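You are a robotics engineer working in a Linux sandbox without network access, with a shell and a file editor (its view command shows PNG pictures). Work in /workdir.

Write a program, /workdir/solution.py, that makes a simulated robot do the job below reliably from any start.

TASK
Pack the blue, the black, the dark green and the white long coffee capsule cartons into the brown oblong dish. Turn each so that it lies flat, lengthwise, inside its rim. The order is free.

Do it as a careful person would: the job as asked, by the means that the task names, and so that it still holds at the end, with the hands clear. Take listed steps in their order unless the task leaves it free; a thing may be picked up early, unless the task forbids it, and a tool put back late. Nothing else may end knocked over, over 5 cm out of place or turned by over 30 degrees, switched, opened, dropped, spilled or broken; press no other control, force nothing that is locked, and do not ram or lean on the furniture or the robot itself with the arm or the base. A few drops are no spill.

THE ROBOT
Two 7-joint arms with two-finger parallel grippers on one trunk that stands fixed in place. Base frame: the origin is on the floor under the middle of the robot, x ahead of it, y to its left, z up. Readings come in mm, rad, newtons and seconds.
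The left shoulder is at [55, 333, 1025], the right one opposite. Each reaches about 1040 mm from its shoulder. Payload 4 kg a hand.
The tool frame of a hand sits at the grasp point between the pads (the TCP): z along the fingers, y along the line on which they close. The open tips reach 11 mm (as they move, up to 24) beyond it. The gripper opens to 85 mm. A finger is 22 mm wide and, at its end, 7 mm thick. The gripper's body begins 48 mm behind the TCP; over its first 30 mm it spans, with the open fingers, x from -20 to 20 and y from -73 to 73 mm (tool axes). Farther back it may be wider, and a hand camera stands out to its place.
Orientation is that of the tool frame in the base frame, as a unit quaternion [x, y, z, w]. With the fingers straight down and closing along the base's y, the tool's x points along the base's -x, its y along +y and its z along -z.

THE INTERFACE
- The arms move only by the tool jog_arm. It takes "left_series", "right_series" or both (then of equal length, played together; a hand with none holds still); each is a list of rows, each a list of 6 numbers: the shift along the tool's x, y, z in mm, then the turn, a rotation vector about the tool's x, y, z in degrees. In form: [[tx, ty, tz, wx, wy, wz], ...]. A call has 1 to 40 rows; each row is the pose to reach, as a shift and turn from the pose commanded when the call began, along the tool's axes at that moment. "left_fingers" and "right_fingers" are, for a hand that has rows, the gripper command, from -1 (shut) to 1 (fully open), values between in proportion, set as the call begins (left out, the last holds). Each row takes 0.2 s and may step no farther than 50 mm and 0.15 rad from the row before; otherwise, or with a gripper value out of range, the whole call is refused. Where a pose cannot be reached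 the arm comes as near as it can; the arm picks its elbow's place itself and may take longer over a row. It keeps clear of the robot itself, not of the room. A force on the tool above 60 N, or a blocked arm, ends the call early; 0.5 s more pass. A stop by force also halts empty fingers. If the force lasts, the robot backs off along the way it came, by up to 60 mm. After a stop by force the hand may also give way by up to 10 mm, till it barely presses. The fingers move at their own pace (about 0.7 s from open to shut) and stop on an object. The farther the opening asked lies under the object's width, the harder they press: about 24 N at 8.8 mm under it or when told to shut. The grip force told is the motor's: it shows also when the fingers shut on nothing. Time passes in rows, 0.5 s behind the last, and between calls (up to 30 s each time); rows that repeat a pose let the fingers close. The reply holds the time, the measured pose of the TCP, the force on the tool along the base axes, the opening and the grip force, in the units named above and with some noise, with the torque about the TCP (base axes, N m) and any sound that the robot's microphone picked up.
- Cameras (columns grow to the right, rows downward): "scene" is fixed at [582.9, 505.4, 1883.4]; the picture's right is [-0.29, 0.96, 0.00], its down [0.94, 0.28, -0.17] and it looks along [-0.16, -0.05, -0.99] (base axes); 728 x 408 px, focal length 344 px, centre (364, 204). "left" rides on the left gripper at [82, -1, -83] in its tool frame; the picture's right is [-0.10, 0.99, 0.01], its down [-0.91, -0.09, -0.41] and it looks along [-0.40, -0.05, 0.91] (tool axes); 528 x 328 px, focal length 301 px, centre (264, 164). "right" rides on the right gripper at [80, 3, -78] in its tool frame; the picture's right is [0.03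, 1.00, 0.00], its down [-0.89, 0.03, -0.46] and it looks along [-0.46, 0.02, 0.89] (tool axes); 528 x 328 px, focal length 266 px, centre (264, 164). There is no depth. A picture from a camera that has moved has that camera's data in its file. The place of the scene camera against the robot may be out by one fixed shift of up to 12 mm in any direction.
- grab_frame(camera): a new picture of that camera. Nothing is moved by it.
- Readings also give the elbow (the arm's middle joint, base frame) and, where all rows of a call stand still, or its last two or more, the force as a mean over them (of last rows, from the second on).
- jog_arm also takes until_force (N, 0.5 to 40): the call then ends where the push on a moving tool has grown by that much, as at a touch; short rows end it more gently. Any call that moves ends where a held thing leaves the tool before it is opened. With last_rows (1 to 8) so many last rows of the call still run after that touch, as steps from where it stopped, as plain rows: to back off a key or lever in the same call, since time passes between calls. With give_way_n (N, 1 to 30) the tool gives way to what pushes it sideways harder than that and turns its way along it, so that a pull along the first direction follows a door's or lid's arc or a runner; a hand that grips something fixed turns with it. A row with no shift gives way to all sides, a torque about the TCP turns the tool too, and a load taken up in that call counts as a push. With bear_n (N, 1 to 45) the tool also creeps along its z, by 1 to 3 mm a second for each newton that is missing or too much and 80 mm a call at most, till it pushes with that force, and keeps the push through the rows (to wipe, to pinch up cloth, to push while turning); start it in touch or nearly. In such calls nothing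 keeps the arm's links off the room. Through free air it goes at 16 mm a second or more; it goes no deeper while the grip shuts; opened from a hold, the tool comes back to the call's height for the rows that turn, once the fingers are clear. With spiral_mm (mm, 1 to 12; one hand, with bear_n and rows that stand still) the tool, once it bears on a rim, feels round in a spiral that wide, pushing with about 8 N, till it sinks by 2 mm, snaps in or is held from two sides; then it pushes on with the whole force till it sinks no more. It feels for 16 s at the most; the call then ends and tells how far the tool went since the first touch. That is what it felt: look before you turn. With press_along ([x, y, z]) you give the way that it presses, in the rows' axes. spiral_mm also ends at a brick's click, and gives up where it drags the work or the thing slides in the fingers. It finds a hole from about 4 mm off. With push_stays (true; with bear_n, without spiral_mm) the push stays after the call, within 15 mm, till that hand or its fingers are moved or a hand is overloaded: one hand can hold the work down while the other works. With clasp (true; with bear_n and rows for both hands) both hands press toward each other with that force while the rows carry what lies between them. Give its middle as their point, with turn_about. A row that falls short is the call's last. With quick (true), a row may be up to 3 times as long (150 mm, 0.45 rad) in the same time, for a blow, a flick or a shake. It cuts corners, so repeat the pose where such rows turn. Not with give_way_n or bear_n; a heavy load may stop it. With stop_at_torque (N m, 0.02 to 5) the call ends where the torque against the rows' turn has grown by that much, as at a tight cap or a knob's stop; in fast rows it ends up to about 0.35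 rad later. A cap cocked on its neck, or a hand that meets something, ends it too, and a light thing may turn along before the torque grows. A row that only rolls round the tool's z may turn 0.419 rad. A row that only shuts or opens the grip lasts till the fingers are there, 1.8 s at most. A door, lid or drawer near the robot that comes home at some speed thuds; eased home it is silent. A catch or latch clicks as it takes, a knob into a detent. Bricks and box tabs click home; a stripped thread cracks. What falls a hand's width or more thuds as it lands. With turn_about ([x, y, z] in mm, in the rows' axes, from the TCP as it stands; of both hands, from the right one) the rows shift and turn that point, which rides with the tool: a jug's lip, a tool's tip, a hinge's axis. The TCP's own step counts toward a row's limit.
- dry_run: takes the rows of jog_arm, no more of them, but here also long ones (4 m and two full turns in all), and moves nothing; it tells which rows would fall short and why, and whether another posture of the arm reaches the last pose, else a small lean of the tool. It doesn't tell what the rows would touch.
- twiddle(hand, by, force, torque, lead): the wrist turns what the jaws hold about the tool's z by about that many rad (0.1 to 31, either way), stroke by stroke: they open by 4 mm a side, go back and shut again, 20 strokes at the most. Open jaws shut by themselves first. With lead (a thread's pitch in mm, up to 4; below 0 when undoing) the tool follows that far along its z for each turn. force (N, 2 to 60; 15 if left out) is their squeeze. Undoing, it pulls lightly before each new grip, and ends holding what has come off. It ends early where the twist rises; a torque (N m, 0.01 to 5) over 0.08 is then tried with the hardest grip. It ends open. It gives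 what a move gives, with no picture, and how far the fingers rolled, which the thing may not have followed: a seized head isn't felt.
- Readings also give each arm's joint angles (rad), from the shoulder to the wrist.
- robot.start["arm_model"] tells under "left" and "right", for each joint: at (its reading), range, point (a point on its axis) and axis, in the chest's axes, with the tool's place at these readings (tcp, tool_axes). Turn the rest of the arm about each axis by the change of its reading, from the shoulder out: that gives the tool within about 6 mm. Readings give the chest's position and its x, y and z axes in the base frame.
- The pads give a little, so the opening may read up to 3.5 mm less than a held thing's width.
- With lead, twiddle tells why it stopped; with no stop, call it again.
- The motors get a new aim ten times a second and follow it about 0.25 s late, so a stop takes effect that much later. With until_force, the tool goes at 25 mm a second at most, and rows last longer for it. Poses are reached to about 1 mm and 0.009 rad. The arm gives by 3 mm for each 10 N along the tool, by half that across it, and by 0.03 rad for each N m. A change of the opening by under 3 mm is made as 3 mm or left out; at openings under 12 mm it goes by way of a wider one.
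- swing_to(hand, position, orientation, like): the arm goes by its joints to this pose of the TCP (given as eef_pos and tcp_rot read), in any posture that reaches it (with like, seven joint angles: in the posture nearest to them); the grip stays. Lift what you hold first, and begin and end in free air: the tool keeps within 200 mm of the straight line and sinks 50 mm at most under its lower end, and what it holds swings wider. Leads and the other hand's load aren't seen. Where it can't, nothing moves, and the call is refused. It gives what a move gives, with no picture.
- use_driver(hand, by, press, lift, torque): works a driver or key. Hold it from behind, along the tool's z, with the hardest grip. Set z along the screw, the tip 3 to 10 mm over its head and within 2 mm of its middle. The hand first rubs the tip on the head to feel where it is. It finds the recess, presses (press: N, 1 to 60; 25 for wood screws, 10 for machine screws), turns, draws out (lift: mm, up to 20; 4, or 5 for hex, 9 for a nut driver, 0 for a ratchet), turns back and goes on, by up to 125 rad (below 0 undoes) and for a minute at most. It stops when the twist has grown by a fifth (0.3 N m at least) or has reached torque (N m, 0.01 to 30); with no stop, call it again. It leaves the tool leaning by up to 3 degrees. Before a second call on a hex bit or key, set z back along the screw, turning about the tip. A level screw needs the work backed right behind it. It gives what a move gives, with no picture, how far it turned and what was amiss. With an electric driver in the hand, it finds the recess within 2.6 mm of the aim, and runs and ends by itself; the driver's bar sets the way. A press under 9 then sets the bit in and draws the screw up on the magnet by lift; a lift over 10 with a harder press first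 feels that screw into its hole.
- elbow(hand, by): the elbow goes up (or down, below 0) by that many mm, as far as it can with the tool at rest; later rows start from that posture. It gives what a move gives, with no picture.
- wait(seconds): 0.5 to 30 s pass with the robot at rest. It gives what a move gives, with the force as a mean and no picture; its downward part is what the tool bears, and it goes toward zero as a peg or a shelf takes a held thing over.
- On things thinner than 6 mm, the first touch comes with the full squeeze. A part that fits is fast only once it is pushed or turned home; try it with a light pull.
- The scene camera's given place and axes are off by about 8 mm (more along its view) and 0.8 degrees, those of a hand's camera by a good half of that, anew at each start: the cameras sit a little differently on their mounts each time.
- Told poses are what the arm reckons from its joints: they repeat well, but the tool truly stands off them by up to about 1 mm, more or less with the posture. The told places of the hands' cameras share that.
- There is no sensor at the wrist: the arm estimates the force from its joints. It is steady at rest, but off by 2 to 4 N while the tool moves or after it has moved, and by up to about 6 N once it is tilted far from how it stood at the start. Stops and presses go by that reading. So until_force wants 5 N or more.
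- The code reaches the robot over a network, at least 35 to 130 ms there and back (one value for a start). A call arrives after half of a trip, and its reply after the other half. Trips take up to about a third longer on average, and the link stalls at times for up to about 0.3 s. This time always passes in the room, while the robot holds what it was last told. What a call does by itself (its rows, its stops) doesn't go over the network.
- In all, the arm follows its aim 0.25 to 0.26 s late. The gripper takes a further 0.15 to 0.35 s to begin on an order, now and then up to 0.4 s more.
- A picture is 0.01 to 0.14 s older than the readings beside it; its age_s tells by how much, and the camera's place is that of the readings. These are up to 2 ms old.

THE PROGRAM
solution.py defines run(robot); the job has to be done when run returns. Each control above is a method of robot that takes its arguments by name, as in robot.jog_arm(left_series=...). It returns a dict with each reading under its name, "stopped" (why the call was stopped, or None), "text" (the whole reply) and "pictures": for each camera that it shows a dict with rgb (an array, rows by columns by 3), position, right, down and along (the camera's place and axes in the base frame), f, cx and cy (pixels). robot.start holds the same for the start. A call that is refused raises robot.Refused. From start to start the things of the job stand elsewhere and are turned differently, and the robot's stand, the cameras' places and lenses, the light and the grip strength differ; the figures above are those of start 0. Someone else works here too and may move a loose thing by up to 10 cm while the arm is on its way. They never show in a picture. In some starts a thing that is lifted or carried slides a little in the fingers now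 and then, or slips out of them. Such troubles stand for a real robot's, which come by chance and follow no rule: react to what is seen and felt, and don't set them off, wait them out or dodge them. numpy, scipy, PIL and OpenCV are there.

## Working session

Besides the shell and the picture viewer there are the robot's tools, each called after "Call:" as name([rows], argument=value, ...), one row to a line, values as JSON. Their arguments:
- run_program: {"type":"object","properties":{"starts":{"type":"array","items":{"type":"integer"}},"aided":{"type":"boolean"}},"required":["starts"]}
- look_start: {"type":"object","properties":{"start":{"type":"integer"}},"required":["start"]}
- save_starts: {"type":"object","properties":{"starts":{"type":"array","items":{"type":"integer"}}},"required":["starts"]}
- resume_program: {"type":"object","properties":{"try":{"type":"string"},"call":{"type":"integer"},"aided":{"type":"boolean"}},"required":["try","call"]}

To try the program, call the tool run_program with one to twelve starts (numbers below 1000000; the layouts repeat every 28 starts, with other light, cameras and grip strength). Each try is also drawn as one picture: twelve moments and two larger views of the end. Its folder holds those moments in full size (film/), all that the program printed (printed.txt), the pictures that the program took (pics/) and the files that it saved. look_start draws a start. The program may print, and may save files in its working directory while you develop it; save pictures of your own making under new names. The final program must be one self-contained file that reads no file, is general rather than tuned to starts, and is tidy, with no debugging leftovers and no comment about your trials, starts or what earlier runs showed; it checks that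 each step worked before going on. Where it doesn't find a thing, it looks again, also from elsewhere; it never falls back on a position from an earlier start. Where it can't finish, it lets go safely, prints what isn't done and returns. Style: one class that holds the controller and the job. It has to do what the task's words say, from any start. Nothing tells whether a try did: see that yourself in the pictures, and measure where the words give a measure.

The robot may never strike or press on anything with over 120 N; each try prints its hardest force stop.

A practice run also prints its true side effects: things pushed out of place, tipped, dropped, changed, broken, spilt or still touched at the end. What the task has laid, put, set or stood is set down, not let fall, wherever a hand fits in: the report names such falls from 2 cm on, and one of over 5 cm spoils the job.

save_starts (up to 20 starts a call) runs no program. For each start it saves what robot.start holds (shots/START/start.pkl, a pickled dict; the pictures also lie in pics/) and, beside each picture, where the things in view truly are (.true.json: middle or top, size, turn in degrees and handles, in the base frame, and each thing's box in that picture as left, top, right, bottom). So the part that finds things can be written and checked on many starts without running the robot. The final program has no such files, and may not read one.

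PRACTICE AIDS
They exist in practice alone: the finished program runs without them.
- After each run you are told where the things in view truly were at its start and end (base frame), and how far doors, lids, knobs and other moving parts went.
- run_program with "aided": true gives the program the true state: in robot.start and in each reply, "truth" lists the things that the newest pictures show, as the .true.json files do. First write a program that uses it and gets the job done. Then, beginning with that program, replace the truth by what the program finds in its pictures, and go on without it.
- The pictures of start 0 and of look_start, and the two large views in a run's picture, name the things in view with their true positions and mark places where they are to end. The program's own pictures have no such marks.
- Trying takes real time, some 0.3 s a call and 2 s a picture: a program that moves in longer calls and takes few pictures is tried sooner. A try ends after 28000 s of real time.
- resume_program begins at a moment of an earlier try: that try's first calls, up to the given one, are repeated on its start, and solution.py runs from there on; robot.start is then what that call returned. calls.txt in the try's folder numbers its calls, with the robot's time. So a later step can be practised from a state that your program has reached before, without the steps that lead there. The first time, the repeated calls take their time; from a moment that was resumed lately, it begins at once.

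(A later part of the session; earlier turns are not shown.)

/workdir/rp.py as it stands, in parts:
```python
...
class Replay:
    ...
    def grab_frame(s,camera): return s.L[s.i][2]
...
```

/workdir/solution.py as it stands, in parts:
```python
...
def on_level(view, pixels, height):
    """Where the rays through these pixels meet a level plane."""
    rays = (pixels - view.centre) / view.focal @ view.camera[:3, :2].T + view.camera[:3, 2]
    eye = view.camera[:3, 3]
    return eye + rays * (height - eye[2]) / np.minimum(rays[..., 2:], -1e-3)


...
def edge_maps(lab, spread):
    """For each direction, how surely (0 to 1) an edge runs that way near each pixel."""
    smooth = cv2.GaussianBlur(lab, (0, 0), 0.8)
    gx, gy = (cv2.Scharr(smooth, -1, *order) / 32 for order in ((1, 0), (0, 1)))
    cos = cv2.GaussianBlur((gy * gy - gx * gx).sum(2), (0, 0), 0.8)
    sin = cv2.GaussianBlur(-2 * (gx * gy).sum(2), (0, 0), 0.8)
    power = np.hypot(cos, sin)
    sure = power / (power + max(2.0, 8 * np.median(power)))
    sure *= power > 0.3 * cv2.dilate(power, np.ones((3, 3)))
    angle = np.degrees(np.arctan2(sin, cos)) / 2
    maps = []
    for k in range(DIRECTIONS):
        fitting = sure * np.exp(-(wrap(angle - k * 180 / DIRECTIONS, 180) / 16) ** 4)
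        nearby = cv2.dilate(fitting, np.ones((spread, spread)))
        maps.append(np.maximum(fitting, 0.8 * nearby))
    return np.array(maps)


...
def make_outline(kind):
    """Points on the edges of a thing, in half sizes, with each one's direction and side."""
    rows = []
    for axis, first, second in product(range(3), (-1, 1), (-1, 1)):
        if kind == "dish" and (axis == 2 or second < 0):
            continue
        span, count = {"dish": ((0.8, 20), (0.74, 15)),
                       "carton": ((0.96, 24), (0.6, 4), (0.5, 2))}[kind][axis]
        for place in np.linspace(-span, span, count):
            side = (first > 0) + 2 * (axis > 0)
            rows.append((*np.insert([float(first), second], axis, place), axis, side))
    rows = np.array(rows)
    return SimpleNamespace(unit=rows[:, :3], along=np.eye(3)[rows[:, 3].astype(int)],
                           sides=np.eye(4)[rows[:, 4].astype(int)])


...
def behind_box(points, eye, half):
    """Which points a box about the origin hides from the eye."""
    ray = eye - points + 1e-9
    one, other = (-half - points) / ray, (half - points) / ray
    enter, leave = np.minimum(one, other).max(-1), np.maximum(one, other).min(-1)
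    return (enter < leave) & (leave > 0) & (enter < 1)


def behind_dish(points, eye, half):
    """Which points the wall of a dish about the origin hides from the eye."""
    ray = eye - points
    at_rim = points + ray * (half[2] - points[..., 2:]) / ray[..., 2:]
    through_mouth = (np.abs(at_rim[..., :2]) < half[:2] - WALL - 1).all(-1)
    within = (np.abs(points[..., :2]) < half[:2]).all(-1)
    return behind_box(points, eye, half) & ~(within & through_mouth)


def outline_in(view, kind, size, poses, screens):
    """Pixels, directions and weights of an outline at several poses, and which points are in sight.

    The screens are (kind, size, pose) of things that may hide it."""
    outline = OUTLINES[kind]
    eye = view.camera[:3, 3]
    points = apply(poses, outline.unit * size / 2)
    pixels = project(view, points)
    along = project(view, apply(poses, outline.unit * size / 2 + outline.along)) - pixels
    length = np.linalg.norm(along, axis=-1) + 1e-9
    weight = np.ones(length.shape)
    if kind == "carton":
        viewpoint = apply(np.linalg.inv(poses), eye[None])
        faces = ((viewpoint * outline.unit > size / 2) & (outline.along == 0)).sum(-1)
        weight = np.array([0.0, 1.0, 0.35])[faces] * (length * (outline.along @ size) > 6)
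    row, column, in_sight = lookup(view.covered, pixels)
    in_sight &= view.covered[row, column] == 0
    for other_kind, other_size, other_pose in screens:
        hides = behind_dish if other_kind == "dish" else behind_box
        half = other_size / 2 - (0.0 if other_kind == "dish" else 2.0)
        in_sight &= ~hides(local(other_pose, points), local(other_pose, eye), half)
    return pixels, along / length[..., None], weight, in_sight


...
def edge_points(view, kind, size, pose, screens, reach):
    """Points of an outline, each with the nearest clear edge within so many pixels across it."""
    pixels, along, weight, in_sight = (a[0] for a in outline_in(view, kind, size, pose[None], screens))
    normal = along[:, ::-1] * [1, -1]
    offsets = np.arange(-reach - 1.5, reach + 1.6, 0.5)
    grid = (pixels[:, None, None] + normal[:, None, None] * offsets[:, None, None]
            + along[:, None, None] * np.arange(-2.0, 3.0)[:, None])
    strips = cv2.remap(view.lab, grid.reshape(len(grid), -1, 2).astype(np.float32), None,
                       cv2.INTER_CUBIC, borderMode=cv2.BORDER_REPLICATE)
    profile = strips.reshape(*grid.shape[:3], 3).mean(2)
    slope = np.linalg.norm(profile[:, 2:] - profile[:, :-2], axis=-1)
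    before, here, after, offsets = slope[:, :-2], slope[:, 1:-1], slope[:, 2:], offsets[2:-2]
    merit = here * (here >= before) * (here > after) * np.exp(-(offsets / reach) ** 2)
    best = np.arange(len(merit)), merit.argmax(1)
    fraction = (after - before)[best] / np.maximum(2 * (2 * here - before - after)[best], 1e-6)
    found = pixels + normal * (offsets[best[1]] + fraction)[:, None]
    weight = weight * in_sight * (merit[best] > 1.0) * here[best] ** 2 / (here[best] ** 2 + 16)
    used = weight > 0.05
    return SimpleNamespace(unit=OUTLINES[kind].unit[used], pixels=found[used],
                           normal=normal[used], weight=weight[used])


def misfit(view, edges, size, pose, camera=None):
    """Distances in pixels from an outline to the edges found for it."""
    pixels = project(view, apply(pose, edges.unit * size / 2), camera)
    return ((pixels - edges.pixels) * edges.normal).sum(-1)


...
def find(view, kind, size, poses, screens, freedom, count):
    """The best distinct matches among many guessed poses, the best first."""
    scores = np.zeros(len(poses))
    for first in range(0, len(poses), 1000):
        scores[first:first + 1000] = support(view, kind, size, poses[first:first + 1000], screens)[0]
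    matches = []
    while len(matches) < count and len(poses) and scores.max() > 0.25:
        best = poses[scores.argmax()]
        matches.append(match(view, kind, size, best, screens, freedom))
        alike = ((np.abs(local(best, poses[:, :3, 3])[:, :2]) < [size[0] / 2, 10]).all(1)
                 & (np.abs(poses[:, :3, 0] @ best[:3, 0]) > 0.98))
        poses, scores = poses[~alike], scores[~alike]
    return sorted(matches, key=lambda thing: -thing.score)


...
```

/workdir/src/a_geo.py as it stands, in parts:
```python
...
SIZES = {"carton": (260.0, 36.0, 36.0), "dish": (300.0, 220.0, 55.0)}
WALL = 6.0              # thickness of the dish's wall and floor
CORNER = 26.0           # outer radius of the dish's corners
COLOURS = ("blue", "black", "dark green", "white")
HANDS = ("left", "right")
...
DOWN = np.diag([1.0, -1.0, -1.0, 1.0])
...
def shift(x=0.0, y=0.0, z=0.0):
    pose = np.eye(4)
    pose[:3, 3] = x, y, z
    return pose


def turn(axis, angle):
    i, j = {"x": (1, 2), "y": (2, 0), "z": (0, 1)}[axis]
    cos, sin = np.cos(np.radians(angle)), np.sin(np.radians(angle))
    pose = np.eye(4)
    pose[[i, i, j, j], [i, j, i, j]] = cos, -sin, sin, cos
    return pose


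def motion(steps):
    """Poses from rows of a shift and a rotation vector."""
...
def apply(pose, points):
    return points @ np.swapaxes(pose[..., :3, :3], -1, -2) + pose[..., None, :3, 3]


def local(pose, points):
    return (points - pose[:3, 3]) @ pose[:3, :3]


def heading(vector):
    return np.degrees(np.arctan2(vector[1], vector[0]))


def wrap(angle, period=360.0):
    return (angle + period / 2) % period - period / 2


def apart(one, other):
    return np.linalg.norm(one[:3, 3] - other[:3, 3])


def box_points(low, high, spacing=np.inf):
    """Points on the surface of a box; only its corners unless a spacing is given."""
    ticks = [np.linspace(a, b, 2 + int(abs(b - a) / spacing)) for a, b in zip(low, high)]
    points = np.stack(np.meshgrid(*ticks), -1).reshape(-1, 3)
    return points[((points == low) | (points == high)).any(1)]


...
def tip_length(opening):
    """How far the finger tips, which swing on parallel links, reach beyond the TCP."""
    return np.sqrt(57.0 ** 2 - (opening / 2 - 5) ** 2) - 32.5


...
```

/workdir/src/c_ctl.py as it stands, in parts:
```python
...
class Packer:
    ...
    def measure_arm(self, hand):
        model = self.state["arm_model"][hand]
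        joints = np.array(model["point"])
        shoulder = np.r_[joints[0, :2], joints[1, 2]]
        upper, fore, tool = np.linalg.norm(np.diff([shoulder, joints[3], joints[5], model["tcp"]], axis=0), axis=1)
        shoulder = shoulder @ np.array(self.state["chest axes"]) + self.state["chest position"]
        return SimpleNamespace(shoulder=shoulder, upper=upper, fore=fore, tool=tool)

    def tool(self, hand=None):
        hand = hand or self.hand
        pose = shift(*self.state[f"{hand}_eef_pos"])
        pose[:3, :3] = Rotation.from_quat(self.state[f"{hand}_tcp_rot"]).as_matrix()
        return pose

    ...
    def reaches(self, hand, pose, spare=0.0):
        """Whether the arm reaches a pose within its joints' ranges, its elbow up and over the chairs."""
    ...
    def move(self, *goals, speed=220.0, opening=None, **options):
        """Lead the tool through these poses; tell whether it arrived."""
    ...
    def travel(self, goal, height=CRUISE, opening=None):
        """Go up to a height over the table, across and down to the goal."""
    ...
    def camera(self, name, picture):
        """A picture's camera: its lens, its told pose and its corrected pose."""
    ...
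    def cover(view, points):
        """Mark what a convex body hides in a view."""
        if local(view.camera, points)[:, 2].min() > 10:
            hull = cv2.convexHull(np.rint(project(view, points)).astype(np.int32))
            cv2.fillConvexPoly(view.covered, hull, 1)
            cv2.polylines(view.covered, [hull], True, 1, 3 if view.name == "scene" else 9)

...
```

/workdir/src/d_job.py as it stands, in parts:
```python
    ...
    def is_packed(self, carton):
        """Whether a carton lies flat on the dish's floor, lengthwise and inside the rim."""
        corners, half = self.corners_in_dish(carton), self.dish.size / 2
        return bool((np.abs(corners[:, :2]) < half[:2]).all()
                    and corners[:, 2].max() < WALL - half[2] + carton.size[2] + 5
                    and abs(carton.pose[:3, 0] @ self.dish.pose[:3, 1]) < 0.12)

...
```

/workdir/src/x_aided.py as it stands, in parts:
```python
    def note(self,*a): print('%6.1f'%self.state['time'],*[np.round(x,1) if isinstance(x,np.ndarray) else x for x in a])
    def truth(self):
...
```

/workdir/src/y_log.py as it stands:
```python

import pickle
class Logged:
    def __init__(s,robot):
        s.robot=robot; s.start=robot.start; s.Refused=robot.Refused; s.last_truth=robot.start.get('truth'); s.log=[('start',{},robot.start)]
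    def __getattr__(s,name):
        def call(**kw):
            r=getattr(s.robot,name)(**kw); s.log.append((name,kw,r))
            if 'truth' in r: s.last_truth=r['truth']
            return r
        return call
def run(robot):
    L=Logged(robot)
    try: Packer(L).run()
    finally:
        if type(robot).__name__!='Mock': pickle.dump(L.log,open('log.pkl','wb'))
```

```bash
cd /workdir && cat runs/005_start20/printed.txt | cut -c1-170; sed -n 75,110p runs/005_start20/calls.txt | cut -c1-120; python3 - <<'EOF'
import json,pickle,numpy as np
for ks in ((5,33,61,89),(15,43,71),(17,45,73),(0,28)):
    for k in ks:
        t=json.load(open(f'shots/{k}/pics/000_scene.true.json'))['things']
        print(k,sorted((x.get('centre',x.get('top')),x['yaw']) for x in t))
EOF
```

```text
  23.2 pick left [792. 392. 774.] 1.2 [ 0.   0.  18.2] [ 0. 18.] 54
  39.5 load [-0.3  0.4 -2.5] 0 34.6 22.0
  44.7 load [-1.   0.6 -1.6] 0 34.6 22.6
  49.0 set down [-0.5  1.1  2.1]
  54.4 pick left [437. 945. 774.] 1.2 [ 0.   0.  18.2] [ 0. 18.] 54
  66.4 load [-0.   0.3 -6.2] 1 35.3 24.0
  70.5 load [ 0.   0.9 -5. ] 1 35.3 22.8
  74.7 set down [0.6 0.2 5.7]
  80.4 push [-104.   -15.2]
  93.6 pick left [ 214. 1002.  774.] 1.3 [26.  0. 19.] [ 0. 10.] 54
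 111.3 load [ 0.6 -0.   0.7] 0 35.3 23.3
 118.1 load [0.1 0.1 0.4] 0 35.3 22.7
 122.5 set down [ 0.   0.3 -0.2]
 128.3 push [-104.   -32.8]
 140.1 pick left [961. 656. 774.] 34.0 [-78.   16.3  26.1] [-29.7 -27.3] 56
 153.0 FAIL the fingers missed the carton None []
 156.8 pick left [964. 656. 774.] 34.0 [-78.   16.3  26.1] [-29.7 -27.3] 56
 171.2 FAIL the fingers missed the carton None []
 175.2 pick left [968. 656. 774.] 34.5 [-104.    16.2   25.9] [-30.9 -18.9] 56
 190.1 FAIL the fingers missed the carton None []
 193.9 pick left [973. 655. 774.] 45.2 [-78.   19.7  27.2] [-33.4 -27.7] 56
 210.3 FAIL the fingers missed the carton None []
 210.3 packed 3
75 131.3 s grab_frame
76 134.0 s jog_arm
77 135.9 s jog_arm
78 137.4 s jog_arm
79 140.1 s jog_arm
80 140.2 s grab_frame
81 140.2 s grab_frame
82 143.1 s jog_arm
83 143.1 s grab_frame
84 146.1 s jog_arm
85 146.2 s grab_frame
86 147.2 s jog_arm
87 149.1 s jog_arm
88 150.4 s jog_arm
89 151.6 s jog_arm
90 153.0 s jog_arm
91 156.8 s jog_arm
92 156.9 s grab_frame
93 157.0 s grab_frame
94 161.2 s jog_arm
95 161.2 s grab_frame
96 164.4 s jog_arm
97 164.5 s grab_frame
98 165.5 s jog_arm
99 167.3 s jog_arm
100 168.7 s jog_arm
101 169.9 s jog_arm
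102 171.2 s jog_arm
103 175.2 s jog_arm
104 175.2 s grab_frame
105 175.3 s grab_frame
106 179.6 s jog_arm
107 179.6 s grab_frame
108 182.8 s jog_arm
109 182.9 s grab_frame
110 183.9 s jog_arm
5 [([791.0, 431.0, 786.0], 161.0), ([792.0, -273.0, 786.0], 26.0), ([850.0, 135.0, 774.0], -84.0), ([894.0, 415.0, 786.0], 1.0), ([988.0, -210.0, 786.0], 44.0)]
33 [([791.0, 431.0, 786.0], 161.0), ([792.0, -274.0, 786.0], 26.0), ([850.0, 134.0, 774.0], -84.0), ([894.0, 415.0, 786.0], 1.0), ([988.0, -210.0, 786.0], 44.0)]
61 [([791.0, 431.0, 786.0], 161.0), ([792.0, -274.0, 786.0], 26.0), ([850.0, 134.0, 774.0], -84.0), ([894.0, 415.0, 786.0], 1.0), ([988.0, -210.0, 786.0], 44.0)]
89 [([791.0, 431.0, 786.0], 161.0), ([792.0, -274.0, 786.0], 26.0), ([850.0, 134.0, 774.0], -84.0), ([894.0, 415.0, 786.0], 1.0), ([988.0, -210.0, 786.0], 44.0)]
15 [([335.0, 902.0, 785.0], -154.0), ([602.0, 911.0, 785.0], 68.0), ([696.0, 641.0, 773.0], -48.0), ([857.0, 367.0, 785.0], -140.0), ([1021.0, 501.0, 785.0], 136.0)]
43 [([335.0, 902.0, 785.0], -154.0), ([602.0, 911.0, 785.0], 68.0), ([696.0, 641.0, 773.0], -48.0), ([857.0, 367.0, 785.0], -140.0), ([1021.0, 501.0, 785.0], 136.0)]
71 [([335.0, 902.0, 785.0], -154.0), ([602.0, 911.0, 785.0], 68.0), ([696.0, 641.0, 773.0], -48.0), ([696.0, 641.0, 794.0], -48.0), ([857.0, 367.0, 785.0], -140.0), ([1021.0, 501.0, 785.0], 136.0)]
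17 [([408.0, 716.0, 783.0], -123.0), ([479.0, 1071.0, 783.0], -45.0), ([661.0, 796.0, 771.0], -145.0), ([797.0, 337.0, 783.0], -116.0), ([931.0, 457.0, 783.0], -144.0)]
45 [([408.0, 716.0, 783.0], -123.0), ([479.0, 1071.0, 783.0], -45.0), ([661.0, 796.0, 771.0], -145.0), ([797.0, 337.0, 783.0], -116.0), ([931.0, 457.0, 783.0], -144.0)]
73 [([408.0, 716.0, 783.0], -123.0), ([479.0, 1071.0, 783.0], -45.0), ([661.0, 796.0, 771.0], -145.0), ([661.0, 796.0, 793.0], -145.0), ([797.0, 337.0, 783.0], -116.0), ([931.0, 457.0, 783.0], -144.0)]
0 [([139.0, 627.0, 776.0], -132.0), ([238.0, 940.0, 828.0], 89.0), ([378.0, 892.0, 776.0], 131.0), ([469.0, 496.0, 764.0], 137.0), ([725.0, 200.0, 776.0], -115.0), ([766.0, 475.0, 776.0], 4.0)]
28 [([-34.0, 1087.0, 794.0], 180.0), ([139.0, 627.0, 776.0], -132.0), ([162.0, 1156.0, 825.0], 122.0), ([238.0, 940.0, 828.0], 89.0), ([378.0, 892.0, 776.0], 131.0), ([469.0, 496.0, 764.0], 137.0), ([469.0, 496.0, 785.0], 137.0), ([725.0, 200.0, 776.0], -115.0), ([766.0, 475.0, 776.0], 4.0)]
```

View /workdir/runs/005_start20/film.png

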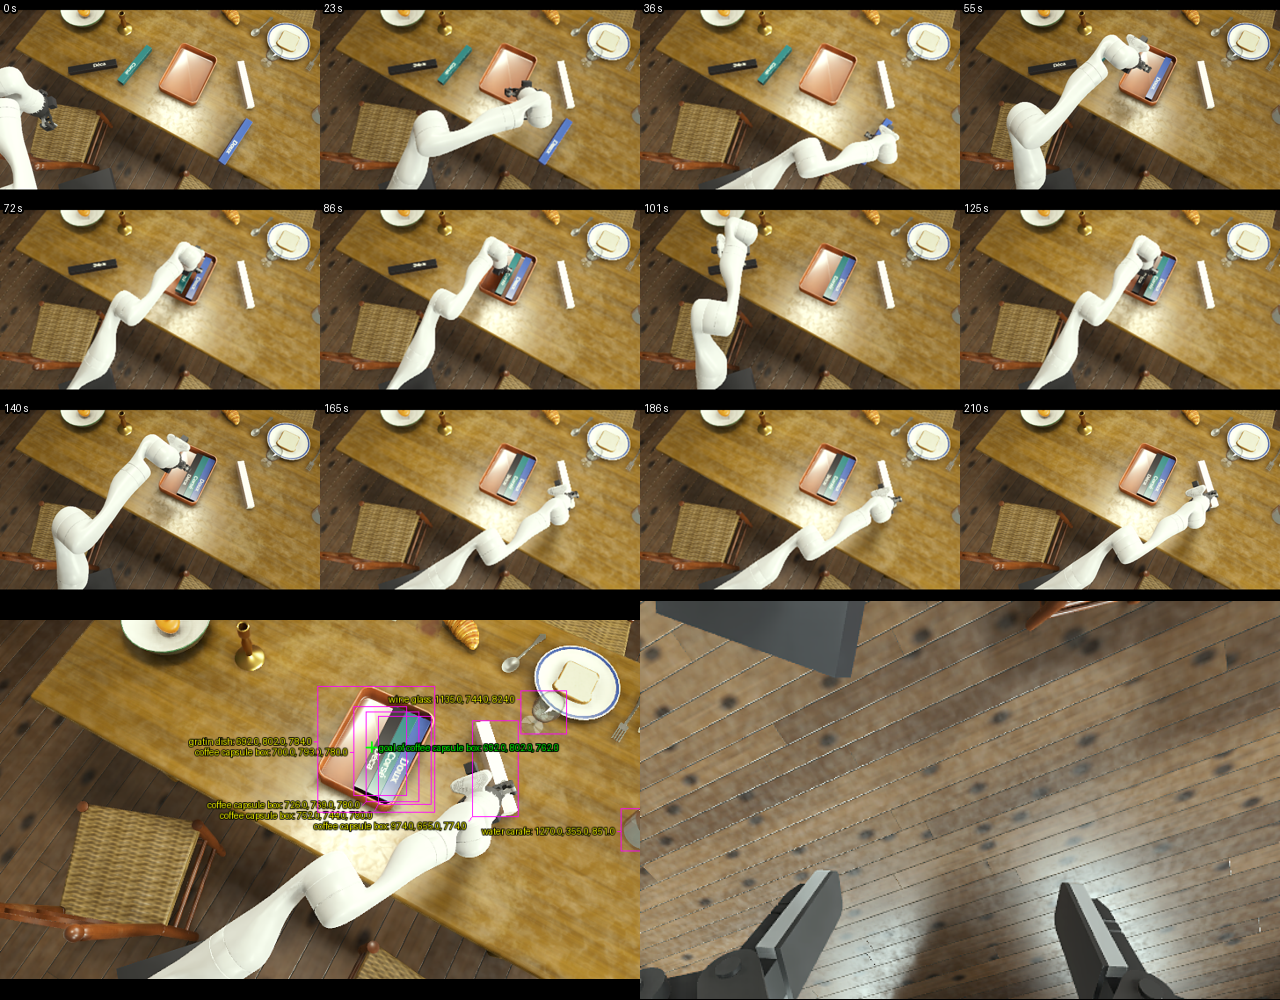

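```bash
cd /workdir && cat > src/x_drag.py <<'EOF'
    def run(self):
        self.robot.grab_frame(camera='scene'); self.truth(); self.hand='left'
        c=[c for c in self.cartons if not self.is_packed(c)][0]
        sh=self.arms['left'].shoulder
        print(self.arms['left'])
        for rep in range(2):
            e=np.sign(local(c.pose,sh)[0])
            spot=(c.pose@shift(e*60*(1-rep),0,18))[:3,3]; b=heading(spot-sh)
            for lean in range(10,61,3):
                tip=turn('z',b)@turn('y',-lean)@DOWN
                pose=shift(*spot)@tip@shift(11,0,-tip_length(0))
                if self.reaches('left',shift(z=-6)@pose,4): break
            self.note('lean',lean,c.pose[:3,3],heading(c.pose[:3,0]))
            self.travel(shift(z=25)@pose,opening=0.0); self.robot.grab_frame(camera='left')
            self.note(np.array(self.state['left_force']))
            self.move(shift(z=-6)@pose,until_force=6)
            self.note('touch',(self.tool()-pose)[:3,3],np.array(self.state['left_force']),self.state['stopped'])
            goal=shift(*(-60*turn('z',b)[:2,0]))@self.tool()
            if rep==0: self.move(goal,speed=40.,bear_n=7,press_along=(-self.tool()[2,:3]).tolist())
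            else: self.move(shift(z=-1)@goal,speed=40.)
            self.note('drag',(self.tool()-goal)[:3,3],np.array(self.state['left_force']),self.state['stopped'])
            self.robot.grab_frame(camera='left')
            self.move(shift(z=40)@self.tool()); self.robot.grab_frame(camera='scene'); self.truth()
            c=[c for c in self.cartons if not self.is_packed(c)][0]
            self.note(c.pose[:3,3],heading(c.pose[:3,0]))
EOF
sed 's/model = self.state\["arm_model"\]\[hand\]/model = ARM[hand]/' src/c_ctl.py > /tmp/c.py
python3 -c "
import pickle,json,numpy as np
m=pickle.load(open('shots/20/start.pkl','rb'))['arm_model']
print('ARM=',json.dumps(m,default=lambda a:a.tolist()))" > /tmp/arm.py
cat src/a_geo.py /tmp/arm.py src/b_vis.py /tmp/c.py src/d_job.py src/x_aided.py src/x_drag.py src/y_log.py > solution.py; python3 -c "import solution"
```

```text
Traceback (most recent call last):
  File "<string>", line 1, in <module>
    import solution
  File "/workdir/solution.py", line 144, in <module>
    ARM= {"left": {"at": [-1.22574, 0.085, 0.37176, 1.62054, -0.03159, 1.44112, -1.54147], "range": [[-3.05433, 3.05433], [-2.19911, 2.19911], [-3.05433, 3.05433], [0.03491, 2.53073], [-3.05433, 3.05433], [-2.04204, 2.04204], [-3.05433, 3.05433]], "point": [[60.0, 330.0, -128.4], [54.9, 331.8, 0.0], [55.0, 350.8, 209.6], [67.4, 367.8, 419.0], [67.7, 574.5, 392.0], [64.7, 679.5, 378.4], [65.0, 679.7, 210.9]], "axis": [[0.0, 0.0, -1.0], [-0.9411, 0.3382, 0.0], [0.0287, 0.0799, 0.9964], [-0.9992, -0.0256, 0.0309], [-0.0293, 0.9913, -0.1287], [-0.9996, -0.0296, -0.0005], [0.0004, 0.0006, -1.0]], "slides": [false, false, false, false, false, false, false], "tcp": [65.0, 679.8, 68.9], "tool_axes": [[-1.0, -0.0003, -0.0004], [-0.0003, 1.0, 0.0006], [0.0004, 0.0006, -1.0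]]}, "right": {"at": [0.83776, 0.38711, 0.00175, 1.25507, -0.00052, 1.49854, 2.30575], "range": [[-3.05433, 3.05433], [-2.19911, 2.19911], [-3.05433, 3.05433], [0.03491, 2.53073], [-3.05433, 3.05433], [-2.04204, 2.04204], [-3.05433, 3.05433]], "point": [[60.0, -330.0, -128.4], [64.0, -333.6, 0.0], [121.9, -278.8, 194.8], [170.3, -215.6, 389.6], [304.9, -57.0, 374.8], [375.6, 21.5, 367.2], [375.6, 21.7, 199.8]], "axis": [[0.0, 0.0, 1.0], [-0.7432, 0.6691, 0.0], [-0.2526, -0.2805, -0.926], [-0.7421, 0.6702, -0.0006], [-0.6686, -0.7402, 0.0713], [-0.7421, 0.6703, -0.0001], [-0.0007, -0.0006, 1.0]], "slides": [false, false, false, false, false, false, false], "tcp": [375.7, 21.8, 57.7], "tool_axes": [[-1.0, -0.0003, -0.0007], [-0.0003, 1.0, 0.0006], [0.0007, 0.0006, -1.0]]}}
                                                                                                                                                                                                                                                                                                                                                                                                                                                                                                                                                                                                                                  ^^^^^
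NameError: name 'false' is not defined. Did you mean: 'False'?
```

Call:
resume_program(try="005_start20", call=83, aided=true)

```text
start 20: the program crashed; ended at 143 s after 0 calls; force stops 0; side effects: none; picture: runs/006_start20/film.png
truly, at the start (base frame, mm): coffee capsule box middle [214.0, 1002.0, 774.0], turned -97.0 degrees; gratin dish top [692.0, 802.0, 762.0], turned -45.0 degrees; coffee capsule box middle [437.0, 945.0, 774.0], turned 126.0 degrees; coffee capsule box middle [792.0, 392.0, 774.0], turned 125.0 degrees; coffee capsule box middle [961.0, 656.0, 774.0], turned -12.0 degrees
truly, at the end (base frame, mm): coffee capsule box middle [700.0, 793.0, 780.0], turned 136.0 degrees; gratin dish top [692.0, 802.0, 762.0], turned -45.0 degrees; coffee capsule box middle [726.0, 769.0, 780.0], turned 136.0 degrees; coffee capsule box middle [752.0, 744.0, 780.0], turned 136.0 degrees; coffee capsule box middle [961.0, 656.0, 774.0], turned -12.0 degrees; gratin dish middle [692.0, 802.0, 784.0], turned -45.0 degrees; wine glass middle [1135.0, 744.0, 824.0], turned 132.0 degrees
th("solution.py")["run"](Robot())
          ~~~~~~~~~~~~~~^^^^^^^^^^^^^^^
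  File "<frozen runpy>", line 294, in run_path
  File "<frozen runpy>", line 98, in _run_module_code
  File "<frozen runpy>", line 88, in _run_code
  File "solution.py", line 144, in <module>
    ARM= {"left": {"at": [-1.22574, 0.085, 0.37176, 1.62054, -0.03159, 1.44112, -1.54147], "range": [[-3.05433, 3.05433], [-2.19911, 2.19911], [-3.05433, 3.05433], [0.03491, 2.53073], [-3.05433, 3.05433], [-2.04204, 2.04204], [-3.05433, 3.05433]], "point": [[60.0, 330.0, -128.4], [54.9, 331.8, 0.0], [55.0, 350.8, 209.6], [67.4, 367.8, 419.0], [67.7, 574.5, 392.0], [64.7, 679.5, 378.4], [65.0, 679.7, 210.9]], "axis": [[0.0, 0.0, -1.0], [-0.9411, 0.3382, 0.0], [0.0287, 0.0799, 0.9964], [-0.9992, -0.0256, 0.0309], [-0.0293, 0.9913, -0.1287], [-0.9996, -0.0296, -0.0005], [0.0004, 0.0006, -1.0]], "slides": [false, false, false, false, false, false, false], "tcp": [65.0, 679.8, 68.9], "tool_axes": [[-1.0, -0.0003, -0.0004], [-0.0003, 1.0, 0.0006], [0.0004, 0.0006, -1.0]]}, "right": {"at": [0.83776, 0.38711, 0.00175, 1.25507, -0.00052, 1.49854, 2.30575], "range": [[-3.05433, 3.05433], [-2.19911, 2.19911], [-3.05433, 3.05433], [0.03491, 2.53073], [-3.05433, 3.05433], [-2.04204, 2.04204], [-3.05433, 3.05433]], "point": [[60.0, -330.0, -128.4], [64.0, -333.6, 0.0], [121.9, -278.8, 194.8], [170.3, -215.6, 389.6], [304.9, -57.0, 374.8], [375.6, 21.5, 367.2], [375.6, 21.7, 199.8]], "axis": [[0.0, 0.0, 1.0], [-0.7432, 0.6691, 0.0], [-0.2526, -0.2805, -0.926], [-0.7421, 0.6702, -0.0006], [-0.6686, -0.7402, 0.0713], [-0.7421, 0.6703, -0.0001], [-0.0007, -0.0006, 1.0]], "slides": [false, false, false, false, false, false, false], "tcp": [375.7, 21.8, 57.7], "tool_axes": [[-1.0, -0.0003, -0.0007], [-0.0003, 1.0, 0.0006], [0.0007, 0.0006, -1.0]]}}
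                                                                                                                                                                                                                                                                                                                                                                                                                                                                                                                                                                                                                                  ^^^^^
NameError: name 'false' is not defined. Did you mean: 'False'?
```

```bash
cd /workdir && sed -i 's/false/False/g' /tmp/arm.py && cat src/a_geo.py /tmp/arm.py src/b_vis.py /tmp/c.py src/d_job.py src/x_aided.py src/x_drag.py src/y_log.py > solution.py; python3 -c "import solution" 2>&1 | cut -c1-200
```

```text
(no output)
```

Call:
resume_program(try="005_start20", call=82, aided=true)

```text
start 20: the program ran to its end; ended at 163 s after 15 calls; force stops 0; side effects: none; picture: runs/007_start20/film.png
truly, at the start (base frame, mm): coffee capsule box middle [214.0, 1002.0, 774.0], turned -97.0 degrees; gratin dish top [692.0, 802.0, 762.0], turned -45.0 degrees; coffee capsule box middle [437.0, 945.0, 774.0], turned 126.0 degrees; coffee capsule box middle [792.0, 392.0, 774.0], turned 125.0 degrees; coffee capsule box middle [961.0, 656.0, 774.0], turned -12.0 degrees
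truly, at the end (base frame, mm): coffee capsule box middle [700.0, 793.0, 780.0], turned 136.0 degrees; gratin dish top [692.0, 802.0, 762.0], turned -45.0 degrees; coffee capsule box middle [726.0, 769.0, 780.0], turned 136.0 degrees; coffee capsule box middle [752.0, 744.0, 780.0], turned 136.0 degrees; coffee capsule box middle [848.0, 623.0, 774.0], turned -5.0 degrees; gratin dish middle [692.0, 802.0, 784.0], turned -45.0 degrees; wine glass middle [1135.0, 744.0, 824.0], turned 132.0 degrees
namespace(shoulder=array([  60.133,  330.294, 1024.667]), upper=np.float64(420.7666811904194), fore=np.float64(314.34461980444325), tool=np.float64(309.50029079146276))
 143.1 lean 43 [961. 656. 774.] 78.0
 146.9 [ 0.5 -0.3 -0.2]
 149.2 touch [ 0.4 -0.2 -0.3] [ 0.4 -0.3  1.4] stopped in row 1 (left hand): the force on the tool changed by as much as was asked; the commanded pose now lies on the row's line, as far along as the tool got
 152.0 drag [ 2.8  0.6 -0.6] [3.8 1.2 5.5] None
 153.2 [902. 641. 774.] 83.0
 153.2 lean 34 [902. 641. 774.] 83.0
 156.6 [ 0.5 -1.2  0.2]
 158.5 touch [ 0.4 -0.1 -0.3] [-0.1 -1.1  4.5] None
 161.3 drag [ 1.6  1.7 -0.4] [1.5 0.5 4.4] None
 162.4 [848. 623. 774.] 85.0
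```

```bash
cd /workdir && python3 - <<'EOF'
import pickle,numpy as np
for k in (3,5,15):
    L=pickle.load(open(f'runs/005_start{k}/log.pkl','rb'))
    for i,(n,kw,r) in enumerate(L):
        if r['stopped'] and 'left the tool' in r['stopped']:
            h='left' if 'left_series' in kw else 'right'
            print(k,i,r['stopped'],r[h+'_width'],r[h+'_grasp_force'],[l for l in r['text'].split('\n') if 'sound' in l or 'heard' in l], [x for x in r if x not in L[0][2]])
for k in (1,2,6,20):
    L=pickle.load(open(f'runs/005_start{k}/log.pkl','rb'))
    print([(kw['until_force'],bool(r['stopped'])) for n,kw,r in L if 'until_force' in kw])
EOF
```

```text
3 37 stopped in row 4 (right hand): the held thing left the tool; the commanded pose is now the measured one 27.2 0.0 [] ["right joints allow a turn about the tool's z of", 'stopped in row 4 (right hand)']
5 91 stopped in row 4 (right hand): the held thing left the tool; the commanded pose is now the measured one 28.9 0.0 [] ["right joints allow a turn about the tool's z of", 'stopped in row 4 (right hand)']
15 91 stopped in row 9 (left hand): the held thing left the tool; the commanded pose is now the measured one 28.4 0.1 ['heard: thud'] ["left joints allow a turn about the tool's z of", 'heard', 'stopped in row 9 (left hand)']
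[(8, False), (6, True), (8, False), (6, True), (7, False), (9, False), (8, False), (6, True), (7, False), (9, False), (8, False), (6, True)]
[(8, False), (6, True), (8, False), (6, True), (7, False), (9, False), (8, False), (6, True), (7, False), (9, False), (8, False), (6, True)]
[(8, False), (6, True), (8, False), (6, True), (7, False), (9, False), (8, False), (6, True), (7, False), (9, False), (8, False), (6, True)]
[(8, False), (6, True), (8, False), (6, True), (7, False), (9, False), (8, False), (6, True), (7, False), (9, False), (8, False), (8, False), (8, False), (8, False)]
```

```bash
cd /workdir && cp -r src src_aided && cat > src/b_vis.py <<'EOF'


# ---------------------------------------------------------------- vision

DIRECTIONS = 18         # edge directions that are told apart

# How freely a fit may change a thing: along its axes, about them, and its size as a share.
ON_LEVEL = (8, 5, 0, 0, 0, 3, 0.015)
ANY_LEVEL = (8, 8, 15, 0, 0, 3, 0.01)
ANY_WAY = (8, 8, 12, 12, 5, 3, 0.01)
SLIGHTLY = (3, 3, 3, 3, 1, 1.5, 0)


def project(view, points):
    seen = local(view.camera, points)
    return seen[..., :2] * view.focal / np.maximum(seen[..., 2:], 1.0) + view.centre


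def on_level(view, pixels, height):
    """Where the rays through these pixels meet a level plane."""
    rays = (pixels - view.centre) / view.focal @ view.camera[:3, :2].T + view.camera[:3, 2]
    eye = view.camera[:3, 3]
    return eye + rays * (height - eye[2]) / np.minimum(rays[..., 2:], -1e-3)


def lookup(view, pixels):
    """Row and column indices of the nearest pixels, and whether the view is free there."""
    index = np.rint(pixels).astype(int)
    inside = np.clip(index, 2, np.subtract(view.covered.shape[::-1], 3))
    row, column = inside[..., 1], inside[..., 0]
    return row, column, (inside == index).all(-1) & (view.covered[row, column] == 0)


def cover(view, points):
    """Mark what a convex body hides in a view."""
    points = points[local(view.camera, points)[:, 2] > 10]
    if len(points):
        hull = cv2.convexHull(np.rint(project(view, points)).astype(np.int32))
        cv2.fillConvexPoly(view.covered, hull, 1)
        cv2.polylines(view.covered, [hull], True, 1, 3 if view.name == "scene" else 9)


def edge_maps(lab, spread):
    """For each direction, how surely (0 to 1) an edge runs that way near each pixel."""
    smooth = cv2.GaussianBlur(lab, (0, 0), 0.8)
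    gx, gy = (cv2.Scharr(smooth, -1, *order) / 32 for order in ((1, 0), (0, 1)))
    cos = cv2.GaussianBlur((gy * gy - gx * gx).sum(2), (0, 0), 0.8)
    sin = cv2.GaussianBlur(-2 * (gx * gy).sum(2), (0, 0), 0.8)
    power = np.hypot(cos, sin)
    sure = power / (power + max(2.0, 8 * np.median(power)))
    sure *= power > 0.3 * cv2.dilate(power, np.ones((3, 3)))
    angle = np.degrees(np.arctan2(sin, cos)) / 2
    maps = []
    for k in range(DIRECTIONS):
        fitting = sure * np.exp(-(wrap(angle - k * 180 / DIRECTIONS, 180) / 16) ** 4)
        nearby = cv2.dilate(fitting, np.ones((spread, spread)))
        maps.append(np.maximum(fitting, 0.8 * nearby))
    return np.array(maps)


def line_segments(lab):
    detector = cv2.createLineSegmentDetector()
    found = [np.zeros((0, 2, 2))]
    for channel in (2.55 * lab[..., 0], 128 + 1.5 * lab[..., 1], 128 + 1.5 * lab[..., 2]):
        lines = detector.detect(np.clip(channel, 0, 255).astype(np.uint8))[0]
        if lines is not None:
            found.append(lines.reshape(-1, 2, 2))
    return np.concatenate(found)


def make_outline(kind):
    """Points on the edges of a thing, in half sizes, with each one's direction and side.

    A carton shows its twelve edges; the dish shows its rim and the border of its floor."""
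    spans = {"dish": ((0.8, 20), (0.74, 15)), "carton": ((0.96, 24), (0.6, 4), (0.5, 2))}[kind]
    rows = np.array([(*np.insert([float(first), second], axis, place), axis, (first > 0) + 2 * (axis > 0))
                     for axis, (span, count) in enumerate(spans)
                     for first, second, place in product((-1, 1), (-1, 1), np.linspace(-span, span, count))])
    unit, upper = rows[:, :3], rows[:, 2] == 1
    if kind == "dish":
        inset = np.where(upper[:, None], (WALL / 2, WALL / 2, 0.5), (WALL + 4, WALL + 4, WALL + 2))
        unit = unit * (1 - 2 * inset / SIZES[kind])
    return SimpleNamespace(unit=unit, upper=upper, along=np.eye(3)[rows[:, 3].astype(int)],
                           sides=np.eye(4)[rows[:, 4].astype(int)])


OUTLINES = {kind: make_outline(kind) for kind in SIZES}


def behind_box(points, eye, half):
    """Which points a box about the origin hides from the eye."""
    ray = eye - points + 1e-9
    one, other = (-half - points) / ray, (half - points) / ray
    enter, leave = np.minimum(one, other).max(-1), np.maximum(one, other).min(-1)
    return (enter < leave) & (leave > 0) & (enter < 1)


def behind_dish(points, eye, half):
    """Which points the wall of a dish about the origin hides from the eye."""
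    ray = eye - points
    at_rim = points + ray * (half[2] - points[..., 2:]) / ray[..., 2:]
    through_mouth = (np.abs(at_rim[..., :2]) < half[:2] - WALL - 1).all(-1)
    within = (np.abs(points[..., :2]) < half[:2]).all(-1)
    return behind_box(points, eye, half) & ~(within & through_mouth)


def outline_in(view, kind, size, poses, screens):
    """Pixels, directions and weights of an outline at several poses, and which points are in sight.

    The screens are other things that may hide it."""
    outline = OUTLINES[kind]
    eye = view.camera[:3, 3]
    points = apply(poses, outline.unit * size / 2)
    pixels = project(view, points)
    along = project(view, apply(poses, outline.unit * size / 2 + outline.along)) - pixels
    viewpoint = apply(np.linalg.inv(poses), eye[None])
    if kind == "carton":
        faces = ((viewpoint * outline.unit > size / 2) & (outline.along == 0)).sum(-1)
        long_enough = np.linalg.norm(along, axis=-1) * (outline.along @ size) > 6
        weight = np.array([0.0, 1.0, 0.35])[faces] * long_enough
    else:
        weight = np.where(outline.upper, 1.0, 0.4 * ~behind_dish(outline.unit * size / 2, viewpoint, size / 2))
    in_sight = lookup(view, pixels)[2]
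    for screen in screens:
        hides, margin = (behind_dish, 0.0) if screen.kind == "dish" else (behind_box, 2.0)
        in_sight &= ~hides(local(screen.pose, points), local(screen.pose, eye), screen.size / 2 - margin)
    return pixels, along, weight, in_sight


def support(views, kind, size, poses, screens):
    """For each pose, how well (0 to 1) edges bear out the outline and its weakest side, and the share in sight."""
    outline = OUTLINES[kind]
    borne, seen, unseen, share = 0.0, 1e-3, 1e-3, 0.0
    for view in views:
        pixels, along, weight, in_sight = outline_in(view, kind, size, poses, screens)
        row, column, _ = lookup(view, pixels)
        direction = np.rint(np.arctan2(along[..., 1], along[..., 0]) * DIRECTIONS / np.pi).astype(int)
        borne = borne + (view.edges[direction % DIRECTIONS, row, column] * weight * in_sight) @ outline.sides
        seen = seen + (weight * in_sight) @ outline.sides
        unseen = unseen + (0.25 * weight * ~in_sight) @ outline.sides
        share = np.maximum(share, in_sight[:, outline.upper].mean(1))
    by_side = (borne + 0.4 * unseen) / (seen + unseen)
    score = np.exp(np.log(by_side + 0.03) @ [0.32, 0.32, 0.18, 0.18])
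    return score, np.where(seen > 1.5 * unseen, borne / seen, 1.0).min(1), share


def edge_points(view, kind, size, pose, screens, reach):
    """Points of an outline, each with the nearest clear edge within so many pixels across it.

    A carton's edge is a step in colour; the dish's rim is a light line."""
    pixels, along, weight, in_sight = (a[0] for a in outline_in(view, kind, size, pose[None], screens))
    scale = np.linalg.norm(along, axis=1, keepdims=True) + 1e-9
    along = along / scale
    normal = along[:, ::-1] * [1, -1]
    reach *= max(1.0, 300 / apart(view.camera, pose))
    offsets = np.arange(-reach - 1.0, reach + 1.1, 0.5)

    def profiles(aside):
        grid = ((pixels + aside * normal)[:, None, None] + normal[:, None, None] * offsets[:, None, None]
                + along[:, None, None] * np.arange(-2.0, 3.0)[:, None])
        strips = cv2.remap(view.lab, grid.reshape(len(grid), -1, 2).astype(np.float32), None,
                           cv2.INTER_CUBIC, borderMode=cv2.BORDER_REPLICATE)
        return strips.reshape(*grid.shape[:3], 3).mean(2)

    if kind == "dish":
        one, other = (profiles(0) - profiles(side * np.maximum(2.0, 5 * scale)) for side in (-1, 1))
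        contrast = np.sqrt(np.maximum((one * other).sum(-1), 0)) * ((one + other)[..., 0] > 0)
        weight = weight * OUTLINES[kind].upper
    else:
        contrast = np.linalg.norm(profiles(0.5) - profiles(-0.5), axis=-1)
    before, here, after, offsets = contrast[:, :-2], contrast[:, 1:-1], contrast[:, 2:], offsets[1:-1]
    merit = here * (here >= before) * (here > after) * np.exp(-(offsets / reach) ** 2)
    best = np.arange(len(merit)), merit.argmax(1)
    fraction = (after - before)[best] / np.maximum(4 * (2 * here - before - after)[best], 1e-6)
    found = pixels + normal * (offsets[best[1]] + fraction)[:, None]
    weight = weight * in_sight * (merit[best] > 1.0) * here[best] ** 2 / (here[best] ** 2 + 16)
    used = weight > 0.05
    return SimpleNamespace(view=view, unit=OUTLINES[kind].unit[used], pixels=found[used],
                           normal=normal[used], weight=weight[used], reach=reach)


def misfit(edges, size, pose):
    """Distances in pixels from an outline to the edges found for it."""
    pixels = project(edges.view, apply(pose, edges.unit * size / 2))
    return ((pixels - edges.pixels) * edges.normal).sum(-1)


def snap(views, kind, size, pose, screens, freedom):
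    """Pull a size and a pose onto the edges."""
    def varied(changes):
        changes = changes * (*freedom, freedom[-1])
        return size * (1 + changes[:, None, 6:] @ np.eye(3)[:2]), pose @ motion(changes[:, :6])

    change = np.zeros(8)
    for reach in (3.0, 2.0) if views[0].name == "scene" else (6.0, 4.0, 2.5):
        sizes, poses = varied(change[None])
        found = [edge_points(view, kind, sizes[0, 0], poses[0], screens, reach) for view in views]
        for _ in range(3):
            stiffness, pull = 4 * np.eye(8), 4 * change
            for edges in found:
                errors = misfit(edges, *varied(change + np.vstack([np.zeros(8), 0.01 * np.eye(8)])))
                slopes = (errors[1:] - errors[0]) / 0.01
                weighted = slopes * edges.weight / (1 + (2 * errors[0] / edges.reach) ** 2)
                stiffness, pull = stiffness + weighted @ slopes.T, pull + weighted @ errors[0]
            change = change - np.linalg.solve(stiffness, pull)
    sizes, poses = varied(change[None])
    return sizes[0, 0], poses[0]


def guesses(views, size, rests, rolls=(0,)):
    """Poses that put a long upper edge of a thing on a line in one of the pictures.

    Each rest is a pair of heights for the thing's underside, one at each end of the line."""
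    length, width, height = size
    ends = np.concatenate([on_level(view, view.lines[:, None], np.add(rests, height)[..., None]).reshape(-1, 2, 3)
                           for view in views])
    span = np.linalg.norm(ends[:, 1] - ends[:, 0], axis=1, keepdims=True)
    slides = np.arange(-length / 2, length / 2, 4.0)
    line, slide = np.nonzero((abs(span / length - 0.7) < 0.5) & (abs(slides) < abs(length - span) / 2 + 10))
    along = (ends[line, 1] - ends[line, 0]) / span[line]
    across = np.cross([0, 0, 1.0], along) / np.linalg.norm(along[:, :2], axis=1, keepdims=True)
    middle = ends[line].mean(1) + slides[slide, None] * along
    edges = np.tile(np.eye(4), (len(line), 1, 1))
    edges[:, :3] = np.stack([along, across, np.cross(along, across), middle], -1)
    return np.concatenate([edges @ (turn("x", roll) @ shift(0, side * width / 2, -height / 2))
                           for roll, side in product(rolls, (-1, 1))])


def lid_colour(views, size, pose):
    """The name of a carton's colour; None where it is out of sight or brown, like the table and the dish."""
    unit = np.array(list(product(np.linspace(-0.9, 0.9, 19), (-0.6, 0.0, 0.6), [1.0])))
    colours = []
    for view in views:
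        row, column, in_sight = lookup(view, project(view, apply(pose, unit * size / 2)))
        colours.append(view.lab[row, column][in_sight])
    light, red, yellow = np.vstack(colours).T
    if not len(light) or np.median((red + yellow) / (light + 25)) > 0.43:
        return None
    matt = light <= np.percentile(light, 40)
    if np.median(yellow[matt]) < -25:
        return "blue"
    if np.median(red[matt]) < -14:
        return "dark green"
    return "white" if np.median(light[matt]) > 58 else "black"


def match(views, kind, size, pose, screens, freedom):
    """The thing that the pictures show near a guessed pose, with a score from 0 to 1."""
    size, pose = snap(views, kind, size, pose, screens, freedom)
    score, weakest_side, in_sight = (a[0] for a in support(views, kind, size, pose[None], screens))
    colour = lid_colour(views, size, pose) if kind == "carton" else "brown"
    return SimpleNamespace(kind=kind, colour=colour, size=size, pose=pose, score=score * (1.0 if colour else 0.6),
                           weakest_side=weakest_side, in_sight=in_sight, exact=len(views) > 1)


def find(views, kind, size, poses, screens, freedom, count):
    """The best distinct matches among many guessed poses, the best first."""
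    scores = np.zeros(len(poses))
    for first in range(0, len(poses), 1000):
        score, _, in_sight = support(views, kind, size, poses[first:first + 1000], screens)
        scores[first:first + 1000] = score * (in_sight > 0.45)
    matches = []
    while len(matches) < count and len(poses) and scores.max() > 0.25:
        best = poses[scores.argmax()]
        matches.append(match(views, kind, size, best, screens, freedom))
        alike = ((np.abs(local(best, poses[:, :3, 3])) < [size[0] / 2, 10, 15]).all(1)
                 & (np.abs(poses[:, :3, 0] @ best[:3, 0]) > 0.98))
        poses, scores = poses[~alike], scores[~alike]
    return sorted(matches, key=lambda thing: -thing.score)


def adjust(views, sightings, height, leeway):
    """Fit one camera's error on its mount, and a level thing's size and pose, to all sightings of it.

    The middle of the thing lies at about the given height. The views take on the corrected camera poses."""
    first = sightings[0]
    spread = np.array([4, 4, 5, 0.5, 0.5, 0.5, 30, 30, leeway, 0, 0, 5, 0.015, 0.015, 0])

    def varied(change):
        mount, step, growth = np.split(change * spread, [6, 12])
        for view in views:
            view.camera = view.told @ motion(mount)
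        pose = shift(z=height - first.pose[2, 3]) @ first.pose @ motion(step)
        return motion(mount), SIZES[first.kind] * (1 + growth), pose

    def residuals(change):
        _, size, pose = varied(change)
        errors = np.concatenate([misfit(edges, size, pose) for edges in found])
        weights = np.concatenate([edges.weight for edges in found])
        return np.r_[np.sqrt(weights / 2) * errors / (1 + errors ** 2) ** 0.25, change]

    found = [edge_points(view, first.kind, seen.size, facing(seen.pose, first.pose[:3, 1]), [], 2.5)
             for view, seen in zip(views, sightings)]
    change = least_squares(residuals, np.zeros(len(spread))).x
    for reach in (3.0, 2.5):
        found = [edge_points(view, first.kind, *varied(change)[1:], [], reach) for view in views]
        change = least_squares(residuals, change).x
    return varied(change)
EOF
python3 - <<'EOF'
s=open('/workdir/src/a_geo.py').read()
s=s.replace('''def box_points(''','''def facing(pose, direction):
    """A thing's pose, turned end for end if its y axis points against a direction."""
    return pose if pose[:3, 1] @ direction >= 0 else pose @ turn("z", 180)


def laid(pose, height):
    """A pose made level, at a height."""
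    return shift(*pose[:2, 3], height) @ turn("z", heading(pose[:3, 0]))


def box_points(''',1)
open('/workdir/src/a_geo.py','w').write(s)
EOF
```

```text
(no output)
```

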